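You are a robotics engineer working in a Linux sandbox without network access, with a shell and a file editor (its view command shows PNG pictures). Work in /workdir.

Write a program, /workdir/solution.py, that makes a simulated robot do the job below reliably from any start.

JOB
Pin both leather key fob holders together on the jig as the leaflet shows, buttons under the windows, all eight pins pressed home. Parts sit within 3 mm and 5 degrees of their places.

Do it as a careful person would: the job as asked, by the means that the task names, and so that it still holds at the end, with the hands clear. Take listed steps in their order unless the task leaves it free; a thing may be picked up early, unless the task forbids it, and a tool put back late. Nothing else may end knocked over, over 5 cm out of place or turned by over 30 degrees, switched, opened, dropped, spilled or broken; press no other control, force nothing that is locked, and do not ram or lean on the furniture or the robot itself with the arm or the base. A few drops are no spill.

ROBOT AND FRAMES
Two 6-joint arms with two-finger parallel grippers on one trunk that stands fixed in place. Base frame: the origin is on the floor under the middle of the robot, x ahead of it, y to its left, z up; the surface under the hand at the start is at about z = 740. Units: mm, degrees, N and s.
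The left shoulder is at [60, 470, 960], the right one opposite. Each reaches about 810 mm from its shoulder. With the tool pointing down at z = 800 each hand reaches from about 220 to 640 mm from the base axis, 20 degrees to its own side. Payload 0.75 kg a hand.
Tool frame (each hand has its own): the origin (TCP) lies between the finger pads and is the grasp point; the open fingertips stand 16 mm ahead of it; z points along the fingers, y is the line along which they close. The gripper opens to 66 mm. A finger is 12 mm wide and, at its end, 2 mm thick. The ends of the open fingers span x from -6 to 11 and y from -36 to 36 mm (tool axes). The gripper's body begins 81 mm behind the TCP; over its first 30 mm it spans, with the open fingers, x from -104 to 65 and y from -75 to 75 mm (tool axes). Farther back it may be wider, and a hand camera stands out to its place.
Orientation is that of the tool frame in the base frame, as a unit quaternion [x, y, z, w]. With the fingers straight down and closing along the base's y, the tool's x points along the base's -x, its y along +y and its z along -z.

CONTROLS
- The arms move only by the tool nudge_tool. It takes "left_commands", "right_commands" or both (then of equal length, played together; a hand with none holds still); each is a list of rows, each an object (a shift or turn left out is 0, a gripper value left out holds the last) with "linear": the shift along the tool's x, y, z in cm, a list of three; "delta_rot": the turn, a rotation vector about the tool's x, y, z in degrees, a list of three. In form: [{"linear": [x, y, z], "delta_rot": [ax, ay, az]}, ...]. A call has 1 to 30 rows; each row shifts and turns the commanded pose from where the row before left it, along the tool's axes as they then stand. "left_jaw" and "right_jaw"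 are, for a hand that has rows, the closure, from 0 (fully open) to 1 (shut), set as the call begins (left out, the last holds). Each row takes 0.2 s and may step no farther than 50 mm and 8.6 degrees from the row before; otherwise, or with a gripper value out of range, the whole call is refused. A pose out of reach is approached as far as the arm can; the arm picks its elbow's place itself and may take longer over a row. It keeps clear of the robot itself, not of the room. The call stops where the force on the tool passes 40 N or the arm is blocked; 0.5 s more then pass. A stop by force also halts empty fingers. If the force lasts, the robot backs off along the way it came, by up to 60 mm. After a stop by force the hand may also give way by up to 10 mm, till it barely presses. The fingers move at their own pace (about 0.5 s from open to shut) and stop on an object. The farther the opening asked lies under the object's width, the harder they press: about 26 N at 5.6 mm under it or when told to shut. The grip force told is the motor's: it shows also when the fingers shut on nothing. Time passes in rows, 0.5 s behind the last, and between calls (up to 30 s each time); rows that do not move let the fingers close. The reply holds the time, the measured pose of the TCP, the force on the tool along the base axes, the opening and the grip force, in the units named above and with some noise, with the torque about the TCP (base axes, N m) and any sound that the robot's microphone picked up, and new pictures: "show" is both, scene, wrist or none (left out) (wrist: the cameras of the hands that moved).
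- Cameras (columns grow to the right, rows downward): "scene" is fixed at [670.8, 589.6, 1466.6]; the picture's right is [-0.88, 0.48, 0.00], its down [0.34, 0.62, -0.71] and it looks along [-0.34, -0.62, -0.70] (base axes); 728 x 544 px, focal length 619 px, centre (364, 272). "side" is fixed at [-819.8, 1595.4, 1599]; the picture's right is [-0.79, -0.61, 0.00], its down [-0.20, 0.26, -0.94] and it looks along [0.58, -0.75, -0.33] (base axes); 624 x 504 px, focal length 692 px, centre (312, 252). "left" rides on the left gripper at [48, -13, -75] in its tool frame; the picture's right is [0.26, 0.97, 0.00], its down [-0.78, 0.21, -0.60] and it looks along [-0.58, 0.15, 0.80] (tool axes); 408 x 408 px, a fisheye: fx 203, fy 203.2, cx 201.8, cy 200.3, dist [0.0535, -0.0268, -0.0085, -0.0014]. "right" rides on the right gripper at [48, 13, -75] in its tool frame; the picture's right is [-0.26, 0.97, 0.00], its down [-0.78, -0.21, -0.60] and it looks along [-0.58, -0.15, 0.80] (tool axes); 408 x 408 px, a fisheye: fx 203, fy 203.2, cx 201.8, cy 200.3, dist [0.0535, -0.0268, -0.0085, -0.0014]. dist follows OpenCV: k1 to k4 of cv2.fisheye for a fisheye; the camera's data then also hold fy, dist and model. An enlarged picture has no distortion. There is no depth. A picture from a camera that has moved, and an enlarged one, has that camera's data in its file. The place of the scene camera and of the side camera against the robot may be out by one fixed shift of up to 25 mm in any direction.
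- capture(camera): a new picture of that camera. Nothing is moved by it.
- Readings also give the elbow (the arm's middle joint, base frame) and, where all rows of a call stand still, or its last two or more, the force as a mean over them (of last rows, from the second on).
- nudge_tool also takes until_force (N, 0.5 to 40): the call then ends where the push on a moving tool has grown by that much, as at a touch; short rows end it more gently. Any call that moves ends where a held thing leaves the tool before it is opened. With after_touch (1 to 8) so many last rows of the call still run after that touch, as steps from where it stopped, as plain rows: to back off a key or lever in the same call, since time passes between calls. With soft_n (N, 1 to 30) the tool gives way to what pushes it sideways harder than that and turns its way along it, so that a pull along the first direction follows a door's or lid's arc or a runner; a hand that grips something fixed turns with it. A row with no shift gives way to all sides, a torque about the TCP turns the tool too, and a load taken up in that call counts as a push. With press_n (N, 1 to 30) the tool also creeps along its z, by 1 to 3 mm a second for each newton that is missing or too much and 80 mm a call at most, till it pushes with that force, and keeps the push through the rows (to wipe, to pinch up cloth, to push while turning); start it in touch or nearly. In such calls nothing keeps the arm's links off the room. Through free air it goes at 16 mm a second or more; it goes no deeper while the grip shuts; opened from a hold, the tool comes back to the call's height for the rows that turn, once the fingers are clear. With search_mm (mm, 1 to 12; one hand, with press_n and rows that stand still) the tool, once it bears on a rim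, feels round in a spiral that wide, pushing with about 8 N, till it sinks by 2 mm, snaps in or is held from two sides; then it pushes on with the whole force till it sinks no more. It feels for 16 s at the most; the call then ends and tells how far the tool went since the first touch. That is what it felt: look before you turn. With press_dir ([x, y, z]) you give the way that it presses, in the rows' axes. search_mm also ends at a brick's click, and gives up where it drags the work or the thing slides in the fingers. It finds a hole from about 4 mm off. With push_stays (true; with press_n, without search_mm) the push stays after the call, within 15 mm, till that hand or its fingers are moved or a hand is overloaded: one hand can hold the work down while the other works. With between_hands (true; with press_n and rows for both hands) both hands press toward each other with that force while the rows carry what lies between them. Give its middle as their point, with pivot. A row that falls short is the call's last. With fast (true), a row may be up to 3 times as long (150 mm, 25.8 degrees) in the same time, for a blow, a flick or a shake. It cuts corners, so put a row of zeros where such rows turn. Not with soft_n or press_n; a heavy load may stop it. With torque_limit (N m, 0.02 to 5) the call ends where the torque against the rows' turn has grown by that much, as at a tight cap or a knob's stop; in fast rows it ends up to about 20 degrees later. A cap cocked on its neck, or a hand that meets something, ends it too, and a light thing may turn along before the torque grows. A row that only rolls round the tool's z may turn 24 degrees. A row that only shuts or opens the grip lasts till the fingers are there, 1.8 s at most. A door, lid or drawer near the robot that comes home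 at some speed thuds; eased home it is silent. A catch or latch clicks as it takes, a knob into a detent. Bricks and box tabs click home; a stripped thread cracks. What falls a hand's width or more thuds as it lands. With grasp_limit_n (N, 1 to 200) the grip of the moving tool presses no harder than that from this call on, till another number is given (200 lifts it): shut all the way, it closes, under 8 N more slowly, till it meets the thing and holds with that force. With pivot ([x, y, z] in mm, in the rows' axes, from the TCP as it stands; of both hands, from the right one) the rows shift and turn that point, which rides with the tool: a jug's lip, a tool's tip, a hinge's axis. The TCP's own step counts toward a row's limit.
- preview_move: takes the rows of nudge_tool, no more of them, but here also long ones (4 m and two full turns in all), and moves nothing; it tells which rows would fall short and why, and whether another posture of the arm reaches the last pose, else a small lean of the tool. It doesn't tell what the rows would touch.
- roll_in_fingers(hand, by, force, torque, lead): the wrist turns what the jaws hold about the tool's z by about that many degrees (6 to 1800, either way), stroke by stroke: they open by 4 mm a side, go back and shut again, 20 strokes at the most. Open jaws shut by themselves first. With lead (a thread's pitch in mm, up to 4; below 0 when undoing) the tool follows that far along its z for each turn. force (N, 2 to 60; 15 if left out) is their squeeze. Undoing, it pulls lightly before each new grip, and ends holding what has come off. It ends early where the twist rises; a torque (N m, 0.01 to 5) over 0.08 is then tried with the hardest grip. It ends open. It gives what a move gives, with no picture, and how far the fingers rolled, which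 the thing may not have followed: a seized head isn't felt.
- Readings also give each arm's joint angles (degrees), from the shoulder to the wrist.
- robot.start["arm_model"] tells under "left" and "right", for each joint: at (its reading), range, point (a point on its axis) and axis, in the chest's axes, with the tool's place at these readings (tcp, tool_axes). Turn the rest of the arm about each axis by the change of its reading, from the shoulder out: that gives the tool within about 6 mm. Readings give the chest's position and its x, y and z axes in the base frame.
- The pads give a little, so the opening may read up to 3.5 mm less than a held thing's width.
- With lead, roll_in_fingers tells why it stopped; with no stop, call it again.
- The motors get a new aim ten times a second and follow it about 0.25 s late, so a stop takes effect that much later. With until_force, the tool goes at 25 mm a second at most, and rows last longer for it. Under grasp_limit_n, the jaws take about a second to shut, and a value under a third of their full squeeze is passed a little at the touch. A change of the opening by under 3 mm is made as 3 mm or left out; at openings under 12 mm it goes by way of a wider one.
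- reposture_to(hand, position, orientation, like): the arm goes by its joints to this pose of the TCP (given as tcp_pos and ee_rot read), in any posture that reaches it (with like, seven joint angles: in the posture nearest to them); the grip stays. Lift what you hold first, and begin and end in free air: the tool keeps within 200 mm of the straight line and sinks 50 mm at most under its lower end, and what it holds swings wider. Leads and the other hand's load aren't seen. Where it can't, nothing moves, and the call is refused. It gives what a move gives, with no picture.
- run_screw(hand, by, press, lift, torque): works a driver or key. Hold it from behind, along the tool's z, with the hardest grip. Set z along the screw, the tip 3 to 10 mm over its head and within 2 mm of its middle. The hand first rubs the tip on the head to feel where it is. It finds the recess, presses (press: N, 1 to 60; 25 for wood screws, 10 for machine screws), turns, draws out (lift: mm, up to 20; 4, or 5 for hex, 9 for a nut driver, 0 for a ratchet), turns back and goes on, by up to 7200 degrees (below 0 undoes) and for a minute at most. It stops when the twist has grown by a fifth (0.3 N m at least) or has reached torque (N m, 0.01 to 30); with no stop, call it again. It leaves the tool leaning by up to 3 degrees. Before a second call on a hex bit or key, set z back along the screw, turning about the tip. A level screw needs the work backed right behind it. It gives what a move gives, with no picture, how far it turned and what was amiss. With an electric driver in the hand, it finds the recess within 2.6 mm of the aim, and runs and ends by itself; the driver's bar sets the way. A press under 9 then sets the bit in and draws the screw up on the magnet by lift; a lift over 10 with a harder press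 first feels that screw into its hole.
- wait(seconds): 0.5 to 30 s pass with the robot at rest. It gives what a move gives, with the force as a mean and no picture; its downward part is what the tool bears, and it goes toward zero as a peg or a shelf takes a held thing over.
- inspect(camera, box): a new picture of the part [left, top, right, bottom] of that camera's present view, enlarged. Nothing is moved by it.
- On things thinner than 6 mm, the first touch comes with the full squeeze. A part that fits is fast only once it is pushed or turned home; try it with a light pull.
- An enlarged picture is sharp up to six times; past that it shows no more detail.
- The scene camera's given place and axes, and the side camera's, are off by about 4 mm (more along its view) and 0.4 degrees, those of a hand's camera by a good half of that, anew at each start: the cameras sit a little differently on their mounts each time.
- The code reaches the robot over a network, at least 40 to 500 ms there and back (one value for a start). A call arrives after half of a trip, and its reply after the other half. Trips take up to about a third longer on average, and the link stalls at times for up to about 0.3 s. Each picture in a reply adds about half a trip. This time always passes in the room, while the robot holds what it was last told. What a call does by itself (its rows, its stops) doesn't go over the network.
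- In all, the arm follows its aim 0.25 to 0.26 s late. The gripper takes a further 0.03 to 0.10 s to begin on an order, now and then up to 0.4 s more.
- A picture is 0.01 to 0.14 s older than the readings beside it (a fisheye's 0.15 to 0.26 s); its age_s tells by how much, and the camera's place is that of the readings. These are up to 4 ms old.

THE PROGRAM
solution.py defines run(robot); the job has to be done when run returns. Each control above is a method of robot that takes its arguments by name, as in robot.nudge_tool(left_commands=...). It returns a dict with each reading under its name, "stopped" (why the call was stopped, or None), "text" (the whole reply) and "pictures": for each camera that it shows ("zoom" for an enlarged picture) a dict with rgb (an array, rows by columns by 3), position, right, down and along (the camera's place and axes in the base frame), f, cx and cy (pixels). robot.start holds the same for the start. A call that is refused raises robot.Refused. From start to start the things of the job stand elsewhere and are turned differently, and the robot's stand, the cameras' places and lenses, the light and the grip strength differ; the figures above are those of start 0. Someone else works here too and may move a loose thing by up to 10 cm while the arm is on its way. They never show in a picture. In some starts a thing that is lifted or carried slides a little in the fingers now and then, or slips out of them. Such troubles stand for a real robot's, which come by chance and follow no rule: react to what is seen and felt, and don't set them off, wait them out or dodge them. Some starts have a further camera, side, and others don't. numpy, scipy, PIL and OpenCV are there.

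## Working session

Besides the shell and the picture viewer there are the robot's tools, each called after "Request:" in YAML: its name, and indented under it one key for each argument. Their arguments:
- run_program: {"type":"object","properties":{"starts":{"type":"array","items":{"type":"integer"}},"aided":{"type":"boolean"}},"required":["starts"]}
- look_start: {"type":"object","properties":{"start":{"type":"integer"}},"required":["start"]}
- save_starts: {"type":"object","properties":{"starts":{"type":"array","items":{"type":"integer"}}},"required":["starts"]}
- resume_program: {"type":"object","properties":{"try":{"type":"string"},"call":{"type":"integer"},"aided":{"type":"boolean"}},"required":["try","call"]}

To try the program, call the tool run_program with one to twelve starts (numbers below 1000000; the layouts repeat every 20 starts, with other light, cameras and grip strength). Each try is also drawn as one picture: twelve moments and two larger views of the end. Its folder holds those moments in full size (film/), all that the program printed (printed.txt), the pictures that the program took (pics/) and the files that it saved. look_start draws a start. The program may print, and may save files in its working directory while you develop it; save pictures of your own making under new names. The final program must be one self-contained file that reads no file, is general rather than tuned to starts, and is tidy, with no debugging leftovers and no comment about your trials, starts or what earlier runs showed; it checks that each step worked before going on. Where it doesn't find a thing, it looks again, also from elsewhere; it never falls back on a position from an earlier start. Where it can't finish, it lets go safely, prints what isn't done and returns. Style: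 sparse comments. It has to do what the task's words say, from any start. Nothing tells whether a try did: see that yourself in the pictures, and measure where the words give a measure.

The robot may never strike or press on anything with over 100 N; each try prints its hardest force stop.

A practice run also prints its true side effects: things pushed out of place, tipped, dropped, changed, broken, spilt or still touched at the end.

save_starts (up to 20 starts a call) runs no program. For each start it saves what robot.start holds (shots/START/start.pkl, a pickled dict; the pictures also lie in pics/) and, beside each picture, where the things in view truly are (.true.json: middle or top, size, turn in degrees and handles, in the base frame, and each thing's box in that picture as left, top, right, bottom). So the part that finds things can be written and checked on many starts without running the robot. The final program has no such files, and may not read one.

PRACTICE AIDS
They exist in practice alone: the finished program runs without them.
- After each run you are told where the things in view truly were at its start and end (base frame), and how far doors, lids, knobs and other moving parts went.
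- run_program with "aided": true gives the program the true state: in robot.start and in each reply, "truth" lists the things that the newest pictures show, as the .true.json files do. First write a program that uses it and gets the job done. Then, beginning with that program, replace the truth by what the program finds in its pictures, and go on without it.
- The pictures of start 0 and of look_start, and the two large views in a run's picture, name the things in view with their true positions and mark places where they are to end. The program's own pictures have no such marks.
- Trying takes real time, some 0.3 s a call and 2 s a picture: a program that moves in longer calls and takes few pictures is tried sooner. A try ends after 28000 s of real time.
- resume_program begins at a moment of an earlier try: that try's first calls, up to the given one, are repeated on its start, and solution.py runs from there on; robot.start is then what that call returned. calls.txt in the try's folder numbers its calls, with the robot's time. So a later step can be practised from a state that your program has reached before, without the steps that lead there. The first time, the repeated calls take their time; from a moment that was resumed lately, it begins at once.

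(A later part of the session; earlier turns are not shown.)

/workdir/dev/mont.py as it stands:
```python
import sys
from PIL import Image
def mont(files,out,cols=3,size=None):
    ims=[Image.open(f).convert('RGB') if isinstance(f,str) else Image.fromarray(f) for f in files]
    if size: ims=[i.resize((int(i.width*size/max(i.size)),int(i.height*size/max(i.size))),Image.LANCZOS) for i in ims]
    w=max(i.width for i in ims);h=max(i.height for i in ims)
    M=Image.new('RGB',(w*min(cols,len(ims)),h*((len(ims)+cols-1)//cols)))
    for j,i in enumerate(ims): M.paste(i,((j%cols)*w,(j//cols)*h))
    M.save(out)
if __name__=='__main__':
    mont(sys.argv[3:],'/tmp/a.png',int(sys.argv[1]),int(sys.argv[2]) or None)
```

```bash
cd /workdir; for r in 034_start3 034_start13 034_start4 034_start1; do echo == $r; awk '/INSERT/{ins=$0; n=0; s=""} /steered/{st=$0} /push /{ if(ins!="" && n<5){s=s "|" substr($0,index($0,"push")+4, index($0,"dF")-index($0,"push")-4)}; n++} /PUSHED/{ if(ins!=""){print substr(ins,1,62), $3, s}; ins=""}' runs/$r/dbg.txt | sed 's/  */ /g' | cut -c1-230 | head -24; done
```

```text
== 034_start3
[1233] INSERT (1, 36.5, 21.5) [0. 0.] head -71 tilt 60 camz 0. 0.44 | 0.0 [ 0.2 -0.15 14.07] | 0.0 [-0.22 0.47 10.29] | 0.0 [ 0.27 -0.06 8.73] | 0.0 [ 0.34 -0.35 8.53] | 1.5 [ 0.82 -1.48 7.63] 
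[1283] INSERT (-1, 36.5, 21.5) [0. 0.] head 10 tilt 59 camz 0. 14.79 | 0.0 [ 0.74 1.26 15.36] | 0.0 [ 0.96 1.54 15. ] | 1.5 [ 1.04 1.43 14.95] | 3.23 [ 1.12 1.34 14.81] | 5.21 [ 1.16 1.37 14.79] 
[1319] INSERT (-1, 36.5, 21.5) [-0. 0.] head 9 tilt 59 camz 0 15.22 | 0.0 [ 0.54 -0.27 15.62] | 0.0 [ 0.7 0.03 15.13] | 1.5 [ 1.73 0.75 14.99] | 3.23 [ 2.01 1.44 14.95] | 5.21 [ 1.79 1.55 15.22] 
[1364] INSERT (-1, 36.5, 21.5) [ 0.05 -0.7 ] head -1 tilt 58 c 2.4 | 0.0 [-0.13 -0.16 15.17] | 0.0 [-0.23 -0.3 12.87] | 0.0 [-0.03 -0.05 10.58] | 0.0 [-0.02 -0.1 7.87] | 0.0 [-0.12 0.22 5.17] 
[1449] INSERT (1, 36.5, -21.5) [0. 0.] head -19 tilt 60 camz 0 14.56 | 0.0 [ 0.06 -0.07 14.52] | 0.0 [ 0.22 -0.32 14.52] | 1.5 [ 0.34 -0.37 14.46] | 3.23 [ 1.04 -1.04 14.44] | 5.21 [ 1.38 -1.37 14.56] 
[1488] INSERT (1, 36.5, -21.5) [-0. 0.] head -19 tilt 59 camz 1.63 | 0.0 [ 0.12 0.62 14.57] | 0.0 [ 0.02 -0.01 13.24] | 0.0 [-0.59 -0.27 11.2 ] | 0.0 [-0.58 -0.34 9.9 ] | 0.0 [-0.65 -0.48 9.32] 
[1606] INSERT (-1, 36.5, -21.5) [0. 0.] head -0 tilt 59 camz 0 1.38 | 0.0 [ 0.44 -0.1 14.73] | 0.0 [ 0.52 0.08 12.66] | 0.0 [ 0.71 -0.35 10.88] | 0.0 [ 0.4 -0.51 9.99] | 1.5 [ 0.92 -0.32 8.86] 
[1718] INSERT (1, -36.5, 21.5) [0. 0.] head -101 tilt 61 camz 0.29 | 0.0 [-0.53 0.6 12.24] | 0.0 [-0.71 0.59 9.47] | 0.0 [0.03 0.04 8.18] | 0.0 [0.06 0.03 7.88] | 1.5 [ 0.18 -0.33 6.68] 
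[1827] INSERT (-1, -36.5, 21.5) [0. 0.] head 10 tilt 59 camz 0 0.71 | 0.0 [ 0.14 0.21 15.53] | 0.0 [ 0.35 0.29 12.73] | 0.0 [ 0.15 0.08 10.02] | 0.0 [0.87 0.29 9.17] | 1.5 [1.81 0.68 8.72] 
[2489] INSERT (1, -36.5, -21.5) [0. 0.] head -19 tilt 60 camz 0.67 | 0.0 [ 0.42 0.84 14.31] | 0.0 [ 0.07 -0.3 11.36] | 0.0 [ 0.27 -0.49 10.86] | 1.5 [ 0.58 -0.49 9.36] | 1.5 [ 0.82 -0.64 9.25] 
== 034_start13
[1649] INSERT (1, 36.5, 21.5) [0. 0.] head -60 tilt 60 camz 0. 14.44 | 0.0 [ 0.7 0.58 14.37] | 0.0 [ 1.2 0.1 14.38] | 1.5 [ 1.6 -0.1 14.38] | 3.23 [ 1.79 -0.17 14.36] | 5.21 [ 1.85 -0.27 14.44] 
[1780] INSERT (1, 36.5, 21.5) [-0. 0.] head -60 tilt 59 camz 14.57 | 0.0 [ 0.13 -0.1 14.29] | 0.0 [ 0.52 -0.32 14.3 ] | 1.5 [ 1.46 -0.75 14.61] | 3.23 [ 1.62 -0.79 14.6 ] | 5.21 [ 1.65 -0.88 14.57] 
[1831] INSERT (1, 36.5, 21.5) [ 0.05 -0.7 ] head -20 tilt 59 c 14.56 | 0.0 [-0.51 -0.2 14.45] | 0.0 [ 0.11 -0.7 14.44] | 1.5 [ 0.77 -1.33 14.53] | 3.23 [ 0.91 -1.39 14.49] | 5.21 [ 0.93 -1.3 14.56] 
[1909] INSERT (-1, 36.5, 21.5) [0. 0.] head 59 tilt 59 camz 0. 1.12 | 0.0 [-0.46 -0. 12.98] | 0.0 [-0.79 -0.33 10.34] | 0.0 [ 0.28 -0.51 9.53] | 1.5 [ 0.83 -0.07 9.21] | 3.23 [ 0.82 -0.06 8.6 ] 
[1982] INSERT (1, 36.5, -21.5) [0. 0.] head 50 tilt 46 camz 0. 12.08 | 0.0 [ 0.21 -0.12 13.2 ] | 0.0 [ 0.59 -0.29 12.39] | 1.5 [ 0.71 -0.27 12.22] | 3.23 [ 0.89 -0.22 12.04] | 5.21 [ 0.96 0.07 12.08] 
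[2005] INSERT (1, 36.5, -21.5) [-0. 0.] head 50 tilt 46 camz 2.36 | 0.0 [ 0.23 0.36 13.06] | 0.0 [ 0.86 -0.03 11.96] | 0.0 [ 0.87 0.08 11.36] | 1.5 [ 1.53 0.37 10.77] | 3.23 [ 1.31 0.35 10.46] 
[2053] INSERT (-1, 36.5, -21.5) [0. 0.] head 10 tilt 60 camz 0 0.46 | 0.0 [ 0.17 0.04 13.27] | 0.0 [ 0.15 0.07 11.34] | 0.0 [ 0.7 -0.24 11.3 ] | 1.5 [ 1.22 -0.61 9.71] | 1.5 [ 1.07 -0.66 8.94] 
[2134] INSERT (1, -36.5, 21.5) [0. 0.] head 31 tilt 57 camz 0. 14.83 | 0.0 [-0.56 0.68 14.78] | 0.0 [-0.47 0.95 14.74] | 1.5 [-0. 1.81 15. ] | 3.23 [ 0.26 1.75 14.96] | 5.21 [ 0.66 2.01 14.83] 
[2247] INSERT (1, -36.5, 21.5) [-0. 0.] head 31 tilt 56 camz 15.02 | 0.0 [ 0.23 0.75 15.09] | 1.5 [ 0.64 0.76 14.97] | 3.23 [ 0.95 0.96 14.91] | 5.21 [ 1.29 1.05 15.02] | 0 [ 1.17 0.28 14.38] 
[2316] INSERT (1, -36.5, 21.5) [ 0.05 -0.7 ] head 31 tilt 56 c 1.54 | 0.0 [-0.99 0.8 13.66] | 0.0 [-0.86 0.59 11.89] | 0.0 [-0.7 0.04 10.51] | 0.0 [-0.15 0.53 10.27] | 1.5 [0.51 0.61 9.59] 
[2426] INSERT (-1, -36.5, 21.5) [0. 0.] head 9 tilt 60 camz 0. 8.02 | 0.0 [ 0.09 0.68 11.42] | 0.0 [ 0.71 0.72 10.11] | 0.0 [0.59 0.57 9.36] | 1.5 [0.71 0.39 8.98] | 3.23 [0.8 0.59 8.62] 
[2507] INSERT (-1, -36.5, 21.5) [-0. 0.] head 9 tilt 60 camz 1.0 | 0.0 [-1.36 -0.58 11.77] | 0.0 [-1.22 0.02 9.35] | 0.0 [-0.84 0.31 8.81] | 1.5 [0.11 0.29 8.17] | 3.23 [1.31 0.67 7.63] 
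[2620] INSERT (1, -36.5, -21.5) [0. 0.] head -20 tilt 60 camz 1.56 | 0.0 [ 0.15 -0.61 12.8 ] | 0.0 [ 0.14 -1.04 10.75] | 0.0 [ 0.54 -0.92 10.34] | 1.5 [ 0.87 -1. 9.53] | 3.23 [ 1.34 -0.95 9.01] 
[2749] INSERT (-1, -36.5, -21.5) [0. 0.] head -1 tilt 60 camz 1.03 | 0.0 [-0.24 0.38 12.5 ] | 0.0 [-0.06 -0.27 10.55] | 0.0 [ 0.43 -0.16 9.34] | 0.0 [ 1.41 -0.68 8.94] | 1.5 [ 3.02 -0.6 8.32] 
== 034_start4
[1032] INSERT (1, 36.5, 21.5) [0. 0.] head -70 tilt 61 camz 0. 1.03 | 0.0 [-0.74 0.23 12.02] | 0.0 [-0.41 0.17 9.91] | 0.0 [ 0.05 -0.43 9.02] | 1.5 [ 0.66 -1.2 8.44] | 3.23 [ 0.65 -1.03 7.95] 
[1122] INSERT (-1, 36.5, 21.5) [0. 0.] head 10 tilt 60 camz 0. 0.93 | 0.0 [-0.23 0.31 15.82] | 0.0 [ 0.04 0.64 14.53] | 0.0 [ 0.46 1.71 14.44] | 1.5 [-0.19 0.27 11.72] | 1.5 [-0.17 -0.29 9.55] 
[1180] INSERT (1, 36.5, -21.5) [0. 0.] head 10 tilt 59 camz 0. 1.11 | 0.0 [-0.15 0.57 14. ] | 0.0 [ 0.34 0.95 13.65] | 1.5 [ 0.28 0.64 11.25] | 1.5 [ 0.4 0.16 10.24] | 1.5 [0.81 0.35 9.35] 
[1239] INSERT (-1, 36.5, -21.5) [0. 0.] head 0 tilt 60 camz 0. 0.85 | 0.0 [ 0.29 0.86 15.97] | 0.0 [ 0.81 1.62 15.9 ] | 1.5 [-0.28 0.58 12.98] | 1.5 [-0.32 -0.19 9.6 ] | 1.5 [-0.06 -0.22 8.39] 
[1299] INSERT (1, -36.5, 21.5) [0. 0.] head 30 tilt 59 camz 0. 0.39 | 0.0 [-0.66 0.42 13.35] | 0.0 [-0.06 0.43 11.26] | 0.0 [ 1.08 1.07 10.96] | 1.5 [ 1.03 0.88 10.31] | 3.23 [0.83 0.71 9.58] 
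[1457] INSERT (-1, -36.5, 21.5) [0. 0.] head -29 tilt 61 camz 1.26 | 0.0 [-0.65 -0.23 14.37] | 0.0 [-0.54 -0.3 12.46] | 0.0 [ 0.16 0.13 11.56] | 0.0 [ 0.45 -0.2 10.78] | 1.5 [ 0.56 -0.36 9.1 ] 
[1658] INSERT (1, -36.5, -21.5) [ 0.05 -0.7 ] head 30 tilt 59 0.89 | 0.0 [ 0.28 2.17 16.57] | 1.5 [-0.29 -0.37 12.88] | 1.5 [-0.54 -0.43 10.38] | 1.5 [-0.33 -0.37 8.67] | 1.5 [0.71 0.37 8.39] 
[1989] INSERT (-1, -36.5, -21.5) [-0. 0.] head 29 tilt 59 cam 0.6 | 0.0 [-0.53 -0.81 12.67] | 0.0 [-0.68 -0.9 9.91] | 0.0 [-0.04 -0.34 8.83] | 0.0 [1.12 0.12 8.54] | 1.5 [0.8 0.02 6.94] 
== 034_start1
[642] INSERT (1, 36.5, 21.5) [0. 0.] head -70 tilt 60 camz 0.9 0.69 | 0.0 [-0.56 0.28 12.35] | 0.0 [-0.91 0.5 9.94] | 0.0 [-0.68 0.49 9.07] | 1.5 [ 0.08 -0.4 8.32] | 3.23 [ 0.41 -0.92 7.05] 
[706] INSERT (-1, 36.5, 21.5) [0. 0.] head -1 tilt 59 camz 0.9 2.21 | 0.0 [ 0.06 -0.06 12.88] | 0.0 [ 0.11 -0.64 10.84] | 0.0 [ 0.56 -0.42 9.66] | 0.0 [ 1.05 -0.34 9.28] | 1.5 [ 1.11 -0.13 8.88] 
[753] INSERT (1, 36.5, -21.5) [0. 0.] head 10 tilt 60 camz 0.9 0.75 | 0.0 [ 0.53 -0.9 11.39] | 0.0 [ 0.43 -0.1 10.08] | 0.0 [ 0.36 -0.07 9.46] | 1.5 [0.93 0.51 8.49] | 1.5 [1.02 0.51 8.38] 
[814] INSERT (-1, 36.5, -21.5) [0. 0.] head 0 tilt 59 camz 0.9 1.72 | 0.0 [-0.42 -1.11 12.12] | 0.0 [-0.24 -0.41 9.9 ] | 0.0 [ 0.04 -0.21 9.41] | 1.5 [ 0.58 -0.19 8.93] | 3.23 [ 1.51 -0.13 8.52] 
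[915] INSERT (1, -36.5, 21.5) [0. 0.] head -100 tilt 61 camz 0 0.28 | 0.0 [-0.79 -0.09 13.92] | 0.0 [-0.9 -0.08 12.61] | 0.0 [-0.62 -0.05 9.77] | 0.0 [-0.46 -0.41 8.67] | 0.0 [-0.21 -0.61 7.99] 
[1022] INSERT (-1, -36.5, 21.5) [0. 0.] head 10 tilt 61 camz 0 1.97 | 0.0 [-0.36 -0.29 13.68] | 0.0 [-0.47 -0.53 11.91] | 0.0 [-0.28 0.23 10.88] | 0.0 [-0.28 0.23 10.58] | 1.5 [-0.03 0.68 9.87] 
[1143] INSERT (1, -36.5, -21.5) [0. 0.] head 20 tilt 58 camz 0 1.5 | 0.0 [-0.76 -0.83 11.45] | 0.0 [-0.26 -0.16 9.72] | 0.0 [0.28 0.15 9.31] | 1.5 [1.53 0.74 8.98] | 3.23 [1.8 0.6 8.05] 
[1357] INSERT (-1, -36.5, -21.5) [0. 0.] head 20 tilt 59 camz 1.2 | 0.0 [-0.2 1.21 14.88] | 0.0 [-0.22 0.63 12.19] | 0.0 [ 0.69 0.45 10.78] | 0.0 [ 0.98 0.79 10.27] | 1.5 [ 1.74 0.92 10.23] 
```

```bash
cd /workdir; awk '/^\[1780\] INSERT/{p=1} p{print; if(/PUSHED/){c++}; if(c==2) exit}' runs/034_start13/dbg.txt | cut -c1-150; awk '/^\[1449\] INSERT/{p=1} p{print; if(/PUSHED/){c++}; if(c==2) exit}' runs/034_start3/dbg.txt | cut -c1-150; grep RESULT runs/034_start13/dbg.txt runs/034_start3/dbg.txt | cut -c1-150
```

```text
[1780] INSERT (1, 36.5, 21.5) [-0.  0.] head -60 tilt 59 camz 0.9 yz 0.0
[1783]     reg left [-0.    0.11 -0.26  0.03  0.01  0.01] 0.70/305 
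[1784]     hold [ 0.06 -0.03 -0.14  0.03  0.09  0.09] 0.79/79 gap 10.4 o119_hold.jpg
[1784]     sharp [ 0.39  0.05  0.3  -0.03 -0.01  0.08] 0.47/147
[1788]     sink () [ 3.09  2.38 14.58] -> [-1.14  0.6  -0.81] 3 calls
[1797]     sink () [-0.19  1.94  7.13] -> [ 1.28 -0.23  1.91] 8 calls
[1806]     sink () [0.23 2.34 6.24] -> [ 1.18 -0.06  1.35] 8 calls
[1815]     sink () [1.1  1.41 9.34] -> [ 0.13  0.81 -0.73] 8 calls
[1820]     sink () [-0.07  2.47  7.19] -> [-0.33 -0.18  0.13] 4 calls
[1822]     reg left [ 0.07  0.28 -0.51  0.06  0.02  0.04] 0.69/324 
[1823]     hold [-0.01 -0.01  0.02 -0.04 -0.01 -0.06] 0.68/71 gap 10.4 o120_hold.jpg
[1823]     sharp [0. 0. 0. 0. 0. 0.] 0.41/103
[1823]    steered [ 0.24 15.59] [0.46 0.11 0.71]
[1824]       push 0.0 [ 0.13 -0.1  14.29] dF [-1.  1.  2.]
[1825]       push 0.0 [ 0.52 -0.32 14.3 ] dF [ 0. -1.  0.]
[1826]       push 1.5 [ 1.46 -0.75 14.61] dF [ 2. -1.  1.]
[1827]       push 3.23 [ 1.62 -0.79 14.6 ] dF [ 2. -2.  4.]
[1828]       push 5.21 [ 1.65 -0.88 14.57] dF [ 2. -1.  7.]
[1829]       push 0 [ 1.27 -0.69 14.7 ] dF [-0. -1.  2.]
[1829]   PUSHED 14.57
[1829] TROUBLE the pin was held up -1 mm into its hole
[1831] INSERT (1, 36.5, 21.5) [ 0.05 -0.7 ] head -20 tilt 59 camz 0.9 yz 0.0
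[1835]     reg left [ 0.    0.02 -0.09 -0.01  0.02  0.02] 0.73/223 
[1836]     hold [ 0.08  0.01 -0.21 -0.15 -0.05 -0.06] 0.79/84 gap 10.4 o121_hold.jpg
[1836]     sharp [0. 0. 0. 0. 0. 0.] 0.42/39
[1840]     sink () [-2.48 -3.46 16.63] -> [-0.4   0.62 -1.18] 4 calls
[1849]     sink () [-3.77 -0.27  2.07] -> [-0.22 -0.47  0.68] 8 calls
[1858]     sink () [-0.43 -1.63  7.99] -> [-0.35 -0.45  2.23] 8 calls
[1860]     sink () [-0.35 -0.45  2.23] -> [-0.27 -0.17  0.37] 2 calls
[1862]     reg left [-0.17 -0.   -0.32  0.06  0.01 -0.02] 0.72/256 
[1863]     hold [ 0.02 -0.01 -0.02 -0.05 -0.08  0.09] 0.68/76 gap 10.4 o122_hold.jpg
[1863]     sharp [0. 0. 0. 0. 0. 0.] 0.43/42
[1863]    steered [ 0.49 15.86] [-0.4   0.   -0.17]
[1864]       push 0.0 [-0.51 -0.2  14.45] dF [-0.  0.  2.]
[1865]       push 0.0 [ 0.11 -0.7  14.44] dF [-0. -0.  3.]
[1866]       push 1.5 [ 0.77 -1.33 14.53] dF [ 1. -1.  4.]
[1867]       push 3.23 [ 0.91 -1.39 14.49] dF [ 1. -1.  6.]
[1868]       push 5.21 [ 0.93 -1.3  14.56] dF [ 2. -2.  8.]
[1869]       push 0 [ 0.57 -1.23 14.55] dF [-1.  1.  2.]
[1869]   PUSHED 14.56
[1449] INSERT (1, 36.5, -21.5) [0. 0.] head -19 tilt 60 camz 0.9 yz -0.0
[1453]     reg left [ 0.5   0.74 -0.31  0.1   0.02  0.02] 0.83/192 
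[1454]     hold [ 0.39 -0.07 -0.31  0.03  0.2  -0.  ] 0.91/98 gap 10.6 o115_hold.jpg
[1454]     sharp [ 0.18  0.36  0.09  0.04 -0.02  0.04] 0.91/112
[1457]     sink () [ 2.4   2.17 14.12] -> [-0.72 -0.56 -0.89] 3 calls
[1464]     sink () [-2.23  1.52  6.62] -> [-0.19 -0.41  0.69] 6 calls
[1470]     sink () [-0.26  1.13 10.91] -> [-0.17  0.29 -1.6 ] 5 calls
[1477]     sink () [-1.87  0.79  8.25] -> [-0.39  0.07 -0.07] 6 calls
[1479]     reg left [ 0.42 -0.04 -0.17  0.05 -0.02 -0.08] 0.71/190 
[1480]     hold [ 0.12 -0.05 -0.26 -0.17  0.22 -0.24] 0.75/85 gap 10.6 o116_hold.jpg
[1480]     sharp [ 0.08  0.17 -0.04  0.01 -0.    0.03] 0.58/57
[1480]    steered [ 0.18 15.66] [ 0.27 -0.22 -0.25]
[1481]       push 0.0 [ 0.06 -0.07 14.52] dF [-1. -0.  2.]
[1482]       push 0.0 [ 0.22 -0.32 14.52] dF [ 0. -0.  1.]
[1483]       push 1.5 [ 0.34 -0.37 14.46] dF [-2.  3.  3.]
[1484]       push 3.23 [ 1.04 -1.04 14.44] dF [-3.  4.  6.]
[1485]       push 5.21 [ 1.38 -1.37 14.56] dF [ 2. -3.  6.]
[1486]       push 0 [ 0.89 -0.39 14.5 ] dF [ 2. -2.  6.]
[1486]   PUSHED 14.56
[1486] TROUBLE the pin was held up -1 mm into its hole
[1488] INSERT (1, 36.5, -21.5) [-0.  0.] head -19 tilt 59 camz 0.9 yz -0.0
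[1491]     reg left [ 0.31  0.06 -0.17 -0.03  0.03  0.  ] 0.83/198 
[1492]     hold [ 0.04  0.02  0.03 -0.03  0.43 -0.19] 0.92/99 gap 10.6 o117_hold.jpg
[1492]     sharp [ 0.14  0.16  0.09  0.   -0.02  0.04] 0.70/79
[1496]     sink () [ 1.07 -0.7  13.24] -> [0.18 0.64 0.09] 4 calls
[1500]     sink () [ 0.07 -0.55 11.5 ] -> [-0.35  1.21  0.47] 3 calls
[1506]     sink () [ 0.7   0.4  12.26] -> [ 0.21  0.67 -0.32] 5 calls
[1511]     sink () [-0.01  1.18 10.23] -> [-0.13  0.52  0.48] 4 calls
[1513]     reg left [ 0.57  0.24 -0.1   0.05 -0.02 -0.03] 0.77/207 
[1514]     hold [ 0.09 -0.02 -0.27  0.04  0.17  0.03] 0.75/86 gap 10.6 o118_hold.jpg
[1514]     sharp [ 0.08  0.2  -0.09  0.01  0.01  0.03] 0.66/63
[1520]     sink () [0.22 0.86 9.44] -> [-0.51  0.28  0.37] 5 calls
[1524]     sink () [-1.21  0.06 10.75] -> [-1.18 -0.14 -0.46] 3 calls
[1528]     sink () [-1.71  0.28 10.38] -> [-0.51 -0.24  0.17] 3 calls
[1532]     sink () [0.45 2.77 9.62] -> [0.69 0.27 0.33] 3 calls
[1537]     sink () [-0.79  0.68 11.27] -> [0.33 0.27 0.05] 4 calls
[1539]     reg left [ 0.49 -0.05 -0.06  0.   -0.01 -0.06] 0.73/198 
[1540]     hold [-0.01 -0.03  0.05  0.02  0.15  0.  ] 0.76/84 gap 10.6 o119_hold.jpg
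[1540]     sharp [ 0.14  0.29  0.06  0.03 -0.03  0.05] 0.60/61
[1544]     sink () [0.25 0.98 9.69] -> [0.47 0.35 0.37] 3 calls
[1551]     sink () [-0.27  1.71 10.84] -> [0.33 0.44 0.43] 6 calls
[1554]     sink () [-0.55  0.52  9.29] -> [-0.61  0.3   0.16] 2 calls
[1560]     sink () [-0.56  0.04 10.75] -> [-0.41 -0.15  0.34] 5 calls
[1562]     reg left [ 0.39  0.08 -0.4   0.01  0.02 -0.01] 0.74/200 
[1563]     hold [ 0.06  0.02 -0.19  0.12 -0.03 -0.06] 0.72/83 gap 10.6 o120_hold.jpg
[1563]     sharp [ 0.15  0.33 -0.11  0.02  0.01  0.05] 0.61/59
[1563]    steered [ 0.65 15.74] [0.36 0.12 0.07]
[1564]       push 0.0 [ 0.12  0.62 14.57] dF [-3.  4.  2.]
[1565]       push 0.0 [ 0.02 -0.01 13.24] dF [-0. -0.  1.]
[1566]       push 0.0 [-0.59 -0.27 11.2 ] dF [-0. -0.  1.]
[1567]       push 0.0 [-0.58 -0.34  9.9 ] dF [-1.  0.  2.]
[1568]       push 0.0 [-0.65 -0.48  9.32] dF [-4.  4.  3.]
[1569]       push 1.5 [-0.48 -0.87  8.92] dF [-4.  3.  5.]
[1570]       push 3.23 [ 0.32 -1.44  8.07] dF [-1.  0.  5.]
[1571]       push 5.21 [ 0.05 -1.26  6.9 ] dF [ 2. -3.  5.]
[1572]       push 5.21 [-0.36 -1.02  5.37] dF [ 3. -4.  5.]
[1573]       push 5.21 [-0.84 -0.45  2.77] dF [ 1. -0.  6.]
[1574]       push 5.21 [-0.68 -0.7   2.17] dF [-2.  2.  9.]
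[1575]       push 7.49 [-0.1  -1.2   1.63] dF [-2.  1. 10.]
[1576]       push 0 [-0.46 -1.15  1.29] dF [-4.  5.  5.]
[1576]   PUSHED 1.63
runs/034_start13/dbg.txt:[345] RESULT tan plain shell [ 1.12 -0.25  2.67 -3.53 -2.48 -0.12] 0.97/540 o034_result.jpg
runs/034_start13/dbg.txt:[471] RESULT tan plain shell [-0.17  0.61 -0.56  0.32  0.04 -0.27] 0.93/525 o041_result.jpg
runs/034_start13/dbg.txt:[523] RESULT green plain shell [ 0.38 -0.23 -0.16 -0.22  0.51  0.42] 0.94/532 o046_result.jpg
runs/034_start13/dbg.txt:[724] RESULT black remote [ 0.07  0.31 -0.76  0.12 -0.31  0.73] 0.88/313 o060_result.jpg
runs/034_start13/dbg.txt:[776] RESULT blue remote [-0.56 -0.74  0.02  0.04 -0.46  0.44] 0.92/328 o066_result.jpg
runs/034_start13/dbg.txt:[1063] RESULT brown welt [ 0.42 -0.05 -0.02  0.35  0.05 -0.21] 0.83/453 o077_result.jpg
runs/034_start13/dbg.txt:[1131] RESULT brown welt [-0.5   0.07 -0.46 -0.24  0.    0.03] 0.79/414 o083_result.jpg
runs/034_start13/dbg.txt:[1350] RESULT tan window shell [ 0.08  0.24 -0.56 -0.26 -0.12 -0.68] 0.86/203 o095_result.jpg
runs/034_start13/dbg.txt:[1472] RESULT green window shell [-1.13 -0.56 -0.05 -0.12 -0.3  -0.82] 0.91/444 o103_result.jpg
runs/034_start13/dbg.txt:[1625] RESULT green window shell [-0.53 -0.55 -0.09 -0.09 -0.15  0.02] 0.92/473 o112_result.jpg
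runs/034_start13/dbg.txt:[1950] RESULT pin [ 0.53 -0.6   4.84] lean 1.02 0.81/70 o129_pin.jpg
runs/034_start13/dbg.txt:[2033] RESULT pin [ 0.15 -0.28  5.49] lean 0.47 0.74/63 o139_pin.jpg
runs/034_start13/dbg.txt:[2083] RESULT pin [-0.23 -0.49  5.18] lean 0.75 0.75/57 o144_pin.jpg
runs/034_start13/dbg.txt:[2375] RESULT pin [-0.59 -0.62  5.89] lean 1.05 0.91/79 o163_pin.jpg
runs/034_start13/dbg.txt:[2537] RESULT pin [-0.06 -0.54  5.39] lean 0.51 0.84/74 o176_pin.jpg
runs/034_start13/dbg.txt:[2646] RESULT pin [-0.98 -0.06  5.4 ] lean 1.63 0.80/70 o186_pin.jpg
runs/034_start13/dbg.txt:[2787] RESULT pin [-0.46 -0.59  5.3 ] lean 1.04 0.72/63 o200_pin.jpg
runs/034_start3/dbg.txt:[247] RESULT tan plain shell [ 0.63 -0.08 -0.01  0.55  0.52  0.06] 0.83/475 o031_result.jpg
runs/034_start3/dbg.txt:[376] RESULT green plain shell [ 0.13 -0.49 -0.57 -0.19 -0.05 -0.05] 0.90/532 o040_result.jpg
runs/034_start3/dbg.txt:[428] RESULT black remote [ 0.3  -0.49 -0.49  0.22 -0.13 -0.02] 0.90/321 o045_result.jpg
runs/034_start3/dbg.txt:[554] RESULT blue remote [ 0.12 -0.15 -0.01  0.03 -0.55  1.28] 0.84/306 o053_result.jpg
runs/034_start3/dbg.txt:[640] RESULT brown welt [-0.06  0.84 -0.23  0.25 -0.25  0.01] 0.81/399 o059_result.jpg
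runs/034_start3/dbg.txt:[723] RESULT brown welt [-0.45 -0.75 -0.16 -0.01 -0.28  0.05] 0.81/415 o065_result.jpg
runs/034_start3/dbg.txt:[850] RESULT brown welt [ 0.3  -0.16 -0.27 -0.14 -0.14 -0.09] 0.84/435 o073_result.jpg
runs/034_start3/dbg.txt:[987] RESULT tan window shell [ 0.07  0.53  0.24  0.2  -0.47  0.45] 0.94/458 o082_result.jpg
runs/034_start3/dbg.txt:[1143] RESULT green window shell [-0.51 -0.74  0.33 -0.13 -0.2  -0.05] 0.90/446 o090_result.jpg
runs/034_start3/dbg.txt:[1212] RESULT green window shell [-0.14 -0.78  0.19 -0.17 -0.44 -0.3 ] 0.91/452 o095_result.jpg
runs/034_start3/dbg.txt:[1263] RESULT pin [0.28 0.32 3.92] lean 0.9 0.62/55 o100_pin.jpg
runs/034_start3/dbg.txt:[1431] RESULT pin [-0.74 -1.12  6.93] lean 1.77 0.89/78 o112_pin.jpg
runs/034_start3/dbg.txt:[1581] RESULT pin [-0.62 -0.61  6.49] lean 1.13 0.97/85 o121_pin.jpg
runs/034_start3/dbg.txt:[1648] RESULT pin [-0.53 -0.64  6.02] lean 0.98 0.92/82 o126_pin.jpg
runs/034_start3/dbg.txt:[1759] RESULT pin [ 0.15 -0.03  4.62] lean 0.36 0.77/68 o135_pin.jpg
runs/034_start3/dbg.txt:[1872] RESULT pin [-0.53 -0.74  5.65] lean 0.83 0.97/85 o144_pin.jpg
runs/034_start3/dbg.txt:[2560] RESULT pin [-0.42  0.02  4.25] lean 1.13 0.82/72 o233_pin.jpg
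```

```bash
cd /workdir; python dev/mont.py 3 620 runs/034_start13/o095_result.jpg runs/034_start13/o119_hold.jpg runs/034_start13/o120_hold.jpg runs/034_start3/o115_hold.jpg runs/034_start3/o116_hold.jpg runs/034_start3/o120_hold.jpg
```

```text
(no output)
```

View /tmp/a.png

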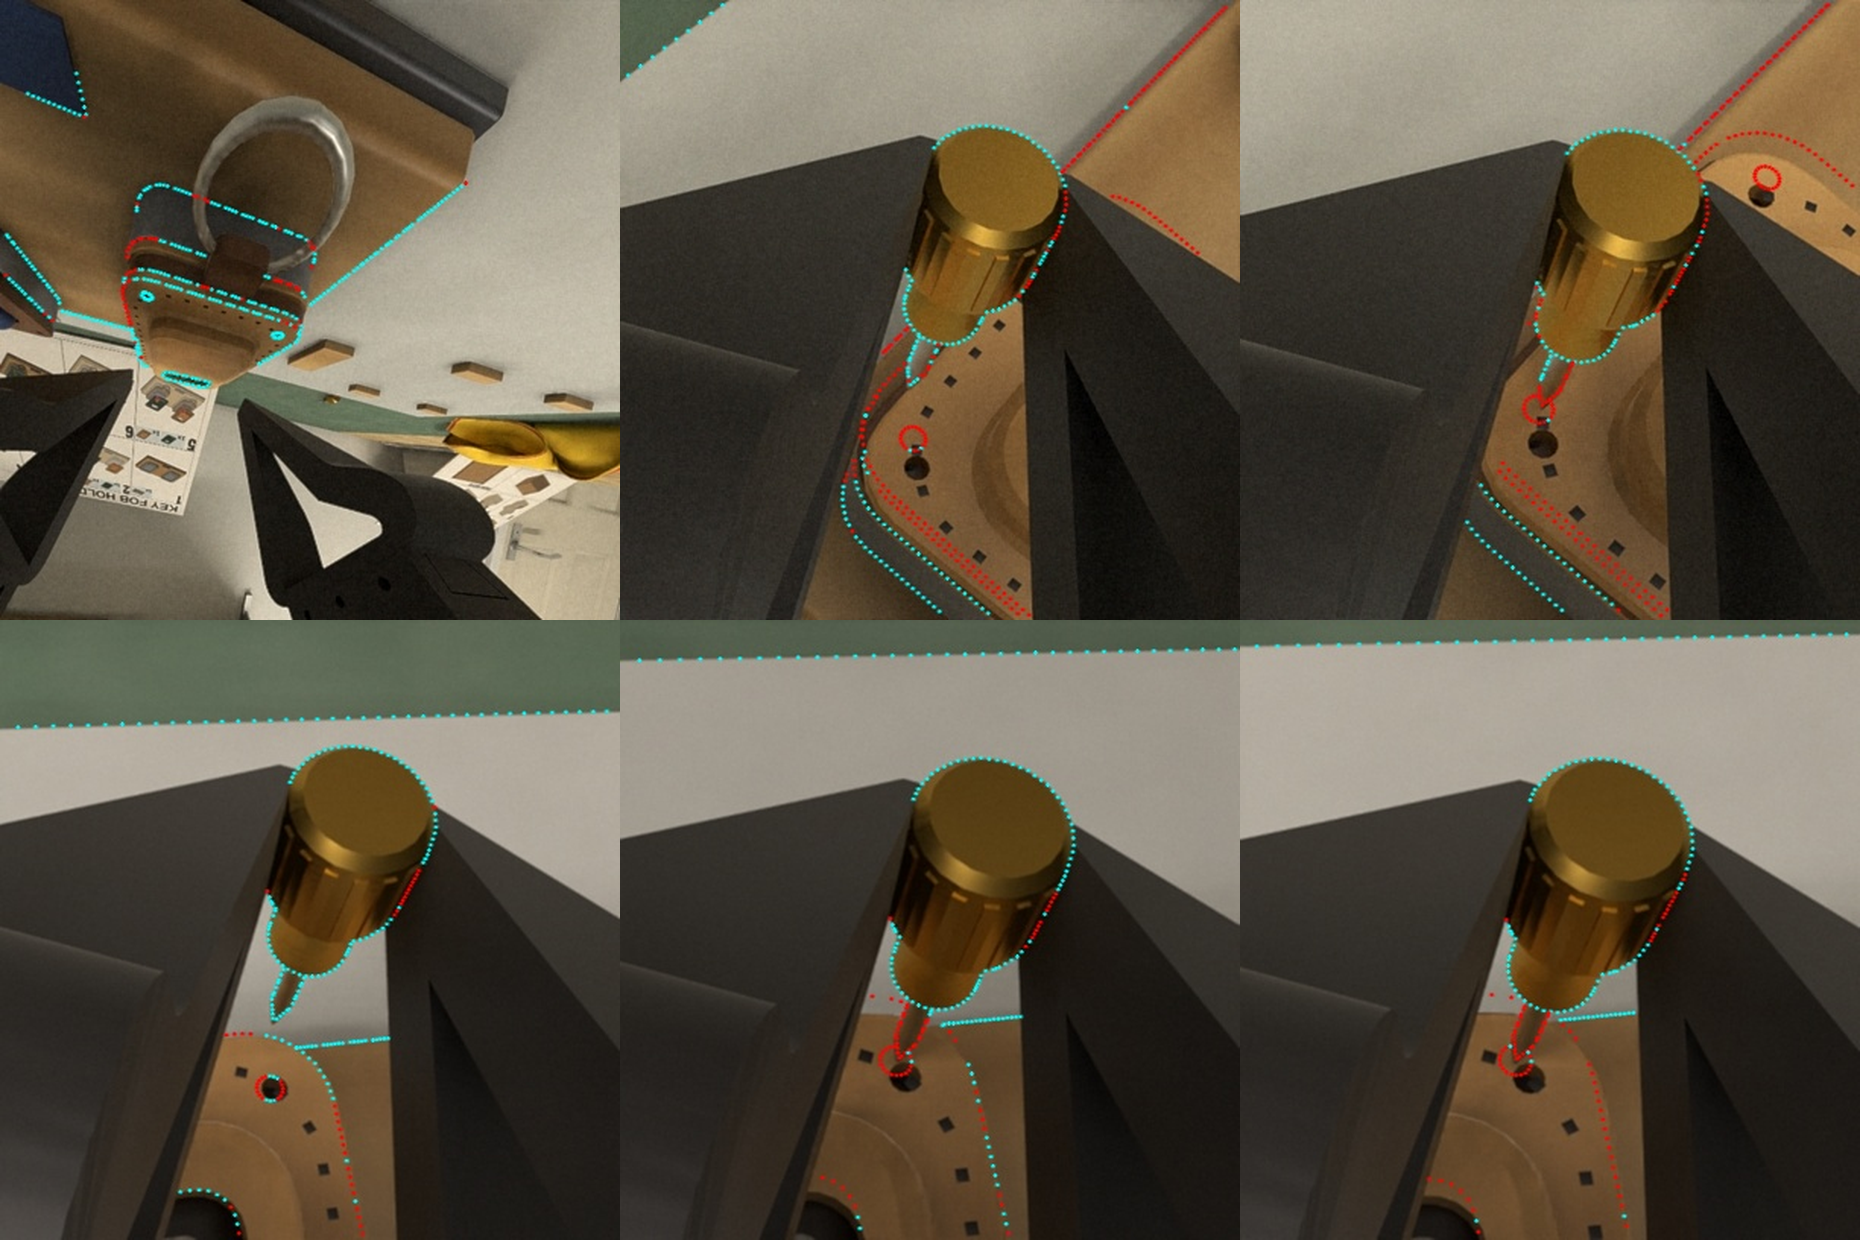

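```bash
cd /workdir; for r in runs/034_start*; do echo == $r; grep -n "TROUBLE" $r/dbg.txt | cut -d' ' -f3- | sort | uniq -c | sort -rn | head -12; done; for r in runs/034_start*; do grep -B9 "missed the.*window" $r/dbg.txt | cut -c1-150; done | head -60
```

```text
== runs/034_start0
     52 the brass pin can't be made out in the fingers
      3 the pin was held up 1 mm into its hole
      2 the brass pin is no longer where it was
      1 the fingers missed the green window shell
      1 the brass pin has shifted
== runs/034_start1
      3 the brass pin is no longer where it was
== runs/034_start13
     59 the brass pin is out of reach
      4 the pin was held up -1 mm into its hole
      2 the brass pin is no longer where it was
      1 the tan window shell can't be made out in the fingers
      1 the pin was held up 6 mm into its hole
      1 the pin was held up 2 mm into its hole
      1 the pin was held up -0 mm into its hole
== runs/034_start3
     45 the brass pin is no longer where it was
      3 the pin was held up -1 mm into its hole
      1 the fingers missed the brass pin
      1 the brass pin has shifted
== runs/034_start4
      2 the brass pin is no longer where it was
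      2 the brass pin can't be made out in the fingers
      1 the right hand could not be lined up
      1 the fingers missed the tan window shell
[1140]     refit [-0.13  0.13 -0.06  0.05 -0.06  0.02] 0.94/487 o085_refit.jpg
[1144]     sink () [-0.2   0.6  10.84] -> [-0.45 -0.21 -0.17] 4 calls
[1146]     reg right [0.14 0.03 0.03 0.04 0.03 0.01] 0.83/413 
[1147]     refit [ 0.02  0.06 -0.01  0.03 -0.03 -0.01] 0.89/472 o086_refit.jpg
[1147]    steered [0.63 9.45] [ 0.59 -0.49  0.03]
[1150]     sink (0,) [-0.45 -0.43  9.15] -> [-0.39 -1.06  0.54] 3 calls
[1152]     home_in [-0.39 -1.06  0.84] -> [ 0.19 -0.95 -0.26] 2 calls True
[1153]     jaws 0 49.2 25.6
[1154]     jaws 55.5 55.5 0.6
[1154] TROUBLE the fingers missed the green window shell
[838]     refit [-2.95 -0.46  2.31  0.03  2.02 -0.63] 0.89/431 o083_refit.jpg
[841]     sink () [ 2.19 -0.64 12.89] -> [0.52 0.4  0.23] 3 calls
[843]     reg left [-0.02 -0.07 -0.13  0.02  0.02  0.03] 0.69/269 
[844]     refit [ 0.14  0.23  0.66 -0.01  1.99  0.05] 0.92/437 o084_refit.jpg
[844]    steered [ 0.49 11.81] [-1.64 -5.14  0.59]
[847]     sink (0,) [-0.04  0.31 11.51] -> [-0.84  0.45 -0.24] 3 calls
[847]     home_in [-0.84  0.45  0.06] -> [-0.84  0.45  0.06] 0 calls True
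[848]     jaws 0 48.8 28.3
[849]     jaws 55.5 56.0 0.0
[849] TROUBLE the fingers missed the tan window shell
```

```bash
cd /workdir; grep -h "jaws 0 [345]" runs/034_start*/dbg.txt | awk '{print $4}' | sort -n | uniq -c | tr '\n' ';'; echo; awk '/^\[7[0-9][0-9]\] PICK/{p=1} p{print; if(/^\[9[0-9][0-9]\] RESULT/) exit}' runs/034_start4/dbg.txt | cut -c1-150 | head -70;  python dev/mont.py 3 620 runs/034_start0/o086_refit.jpg runs/034_start4/o083_refit.jpg runs/034_start4/o084_refit.jpg
```

```text
      4 33.7;      5 33.8;      2 33.9;      1 40.3;      6 40.4;      5 40.5;      3 40.6;      1 48.8;      1 49.2;     14 56.8;      4 56.9;      4 57.0;
[758] PICK left tan window shell at [ -8.9  57.6 793.1] rot [ 0.3 -0.5 -0.3] head 1 tilt 25 camz 0.4 yz -0.0 open 55.5 cost 53.28 last False
[761]     reg left [ 0.04 -0.32  0.12 -0.03 -0.01 -0.07] 0.82/417 
[762]     refit [-0.26 -0.37 -0.12  0.03 -0.05 -0.03] 0.88/466 o076_refit.jpg
[765]     sink () [-1.18  1.    6.36] -> [-0.32  1.02 -0.17] 3 calls
[767]     reg left [ 0.    0.18 -0.22  0.01  0.05  0.07] 0.84/420 
[768]     refit [-0.03 -0.02 -0.08  0.03  0.03 -0.01] 0.85/453 o077_refit.jpg
[768]    steered [ 1.17 10.2 ] [ 0.75  0.37 -0.01]
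[772]     sink (0,) [-0.2   1.15  9.9 ] -> [-0.19  0.22 -0.06] 4 calls
[772]     home_in [-0.19  0.22  0.24] -> [-0.19  0.22  0.24] 0 calls True
[773]     jaws 0 40.4 27.8
[774] PUT tan window shell STOP [-135.   79.  752.] head -88 tilt 24 camz 0.4 yz -0.0
[778]     reg left [-0.45 -0.37 -0.3   0.05  0.1   0.05] 0.67/266 
[779]     hold [ 0.22  0.22  0.44 -0.23 -0.24 -0.12] 0.89/316 gap 40.4 o078_hold.jpg
[782]     sink () [-1.87 -0.77 13.01] -> [-2.61  2.19 -1.61] 3 calls
[787]     sink () [ 0.12 -0.08 13.64] -> [-0.17  0.12  0.23] 4 calls
[789]     reg left [-0.03 -0.01  0.06  0.03  0.03  0.01] 0.67/250 
[790]     hold [-0.01  0.01 -0.04  0.02  0.    0.02] 0.92/328 gap 40.4 o079_hold.jpg
[790]    steered [0.47 6.01] [ 0.02 -0.03 -0.13]
[795]     sink (0,) [-0.41  0.25  5.41] -> [-0.07 -0.4   2.2 ] 5 calls
[800]     sink () [-1.76  0.85 12.93] -> [-0.92 -0.14  0.11] 4 calls
[802]     reg left [ 0.02  0.19 -0.06  0.06  0.   -0.03] 0.66/243 
[803]     hold [ 0.01  0.01 -0.01 -0.03 -0.05 -0.  ] 0.92/327 gap 40.4 o080_hold.jpg
[803]    steered [0.96 5.76] [ 0.19  0.31 -0.39]
[808]     sink (0,) [-0.91  0.28  5.16] -> [ 0.42 -1.19  1.79] 5 calls
[811]     sink () [ 0.27  0.41 12.27] -> [-1.15  1.19  0.53] 2 calls
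[813]     reg left [ 0.    0.08 -0.1   0.03  0.05  0.07] 0.66/242 
[814]     hold [-0.01 -0.    0.   -0.01 -0.    0.01] 0.93/332 gap 40.4 o081_hold.jpg
[814]    steered [1.31 6.43] [ 0.49  0.64 -0.19]
[819]     sink (0,) [-0.85  1.    5.83] -> [ 1.82 -1.68  1.98] 5 calls
[824]     sink () [ 0.51 -0.1  14.93] -> [-0.57  0.47 -0.91] 4 calls
[826]     reg left [-0.21 -0.08 -0.23  0.04  0.04 -0.  ] 0.66/242 
[827]     hold [ 0.   -0.01 -0.02  0.01  0.02 -0.  ] 0.91/326 gap 40.4 o082_hold.jpg
[827]    steered [0.71 4.98] [0.43 0.37 0.01]
[832]     sink (0,) [-0.68  0.2   4.38] -> [ 0.89 -2.23  1.75] 5 calls
[833]     jaws 55.5 55.6 0.1
[834] PICK left tan window shell at [-134.1   77.8  752. ] rot [ -0.3  -0.3 -89.8] head -90 tilt 25 camz 0.4 yz 0.0 open 55.5 cost 0.25 last True
[837]     reg left [-0.12  0.03 -0.2   0.04  0.05  0.01] 0.68/297 
[838]     refit [-2.95 -0.46  2.31  0.03  2.02 -0.63] 0.89/431 o083_refit.jpg
[841]     sink () [ 2.19 -0.64 12.89] -> [0.52 0.4  0.23] 3 calls
[843]     reg left [-0.02 -0.07 -0.13  0.02  0.02  0.03] 0.69/269 
[844]     refit [ 0.14  0.23  0.66 -0.01  1.99  0.05] 0.92/437 o084_refit.jpg
[844]    steered [ 0.49 11.81] [-1.64 -5.14  0.59]
[847]     sink (0,) [-0.04  0.31 11.51] -> [-0.84  0.45 -0.24] 3 calls
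[847]     home_in [-0.84  0.45  0.06] -> [-0.84  0.45  0.06] 0 calls True
[848]     jaws 0 48.8 28.3
[849]     jaws 55.5 56.0 0.0
[849] TROUBLE the fingers missed the tan window shell
[851] DRAG ['tan window shell at [-136.9   77.5  755. ] rot [ -3.4   2.9 -90.4]']
[855]     reg left [-0.15  0.13 -0.13  0.09 -0.   -0.04] 0.80/333 
[856]     refit [ 3.88 -0.09 -0.33  0.11  0.43 -0.75] 0.91/350 o085_refit.jpg
[857]     jaws 0 0.0 21.8
[860]     sink () [-4.26  0.81 18.62] -> [ 0.51 -0.69  0.34] 3 calls
[867]     jaws 40 40.0 0.0
[869]     reg left [ 0.03  0.34 -0.06  0.09  0.   -0.02] 0.71/227 
[870]     refit [ 3.31  1.49 -1.84 -0.61 -3.39  0.03] 0.49/195 o086_refit.jpg
[870]     refit [10.69  1.35 -1.79 -0.42 -4.43 -0.24] 0.93/397 o087_refit.jpg
[870] DRAGGED [('tan window shell at [-139.2   78.8  752.9] rot [ -0.5  -0.4 -91.4]', array([-28.,   0.,   0.]))] head 9 tilt 10 camz 0.2 yz -0.0
[870] PICK left tan window shell at [-139.2   78.8  752.9] rot [ -0.5  -0.4 -91.4] head -91 tilt 26 camz 0.4 yz 0.0 open 55.5 cost 0.24 last True
[874]     reg left [-0.23  0.09 -0.33  0.05  0.07  0.03] 0.69/273 
[875]     refit [-0.3  -0.92 -0.08  0.06 -0.14  0.35] 0.95/451 o088_refit.jpg
[879]     sink () [ 0.58  0.58 13.46] -> [-0.59  0.26  0.34] 4 calls
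[881]     reg left [-0.05 -0.09  0.08  0.    0.02  0.02] 0.68/251 
[882]     refit [ 0.    0.11  0.03  0.09 -0.05  0.02] 0.90/439 o089_refit.jpg
[882]    steered [ 0.92 10.46] [-1.23 -0.68  0.05]
[887]     sink (0,) [-0.87  0.27 10.16] -> [ 0.1  -0.67  0.34] 5 calls
[888]     home_in [ 0.1  -0.67  0.64] -> [-0.11 -0.44  0.34] 1 calls True
[889]     jaws 0 40.4 28.0
[890] PUT tan window shell last head 1 tilt 26 camz 0.4 yz -0.0
[894]     reg left [ 0.18  0.   -0.01  0.02 -0.04 -0.03] 0.82/317 
[895]     hold [-0.04  0.14  0.14  0.29  0.11  0.2 ] 0.84/294 gap 40.4 o090_hold.jpg
```

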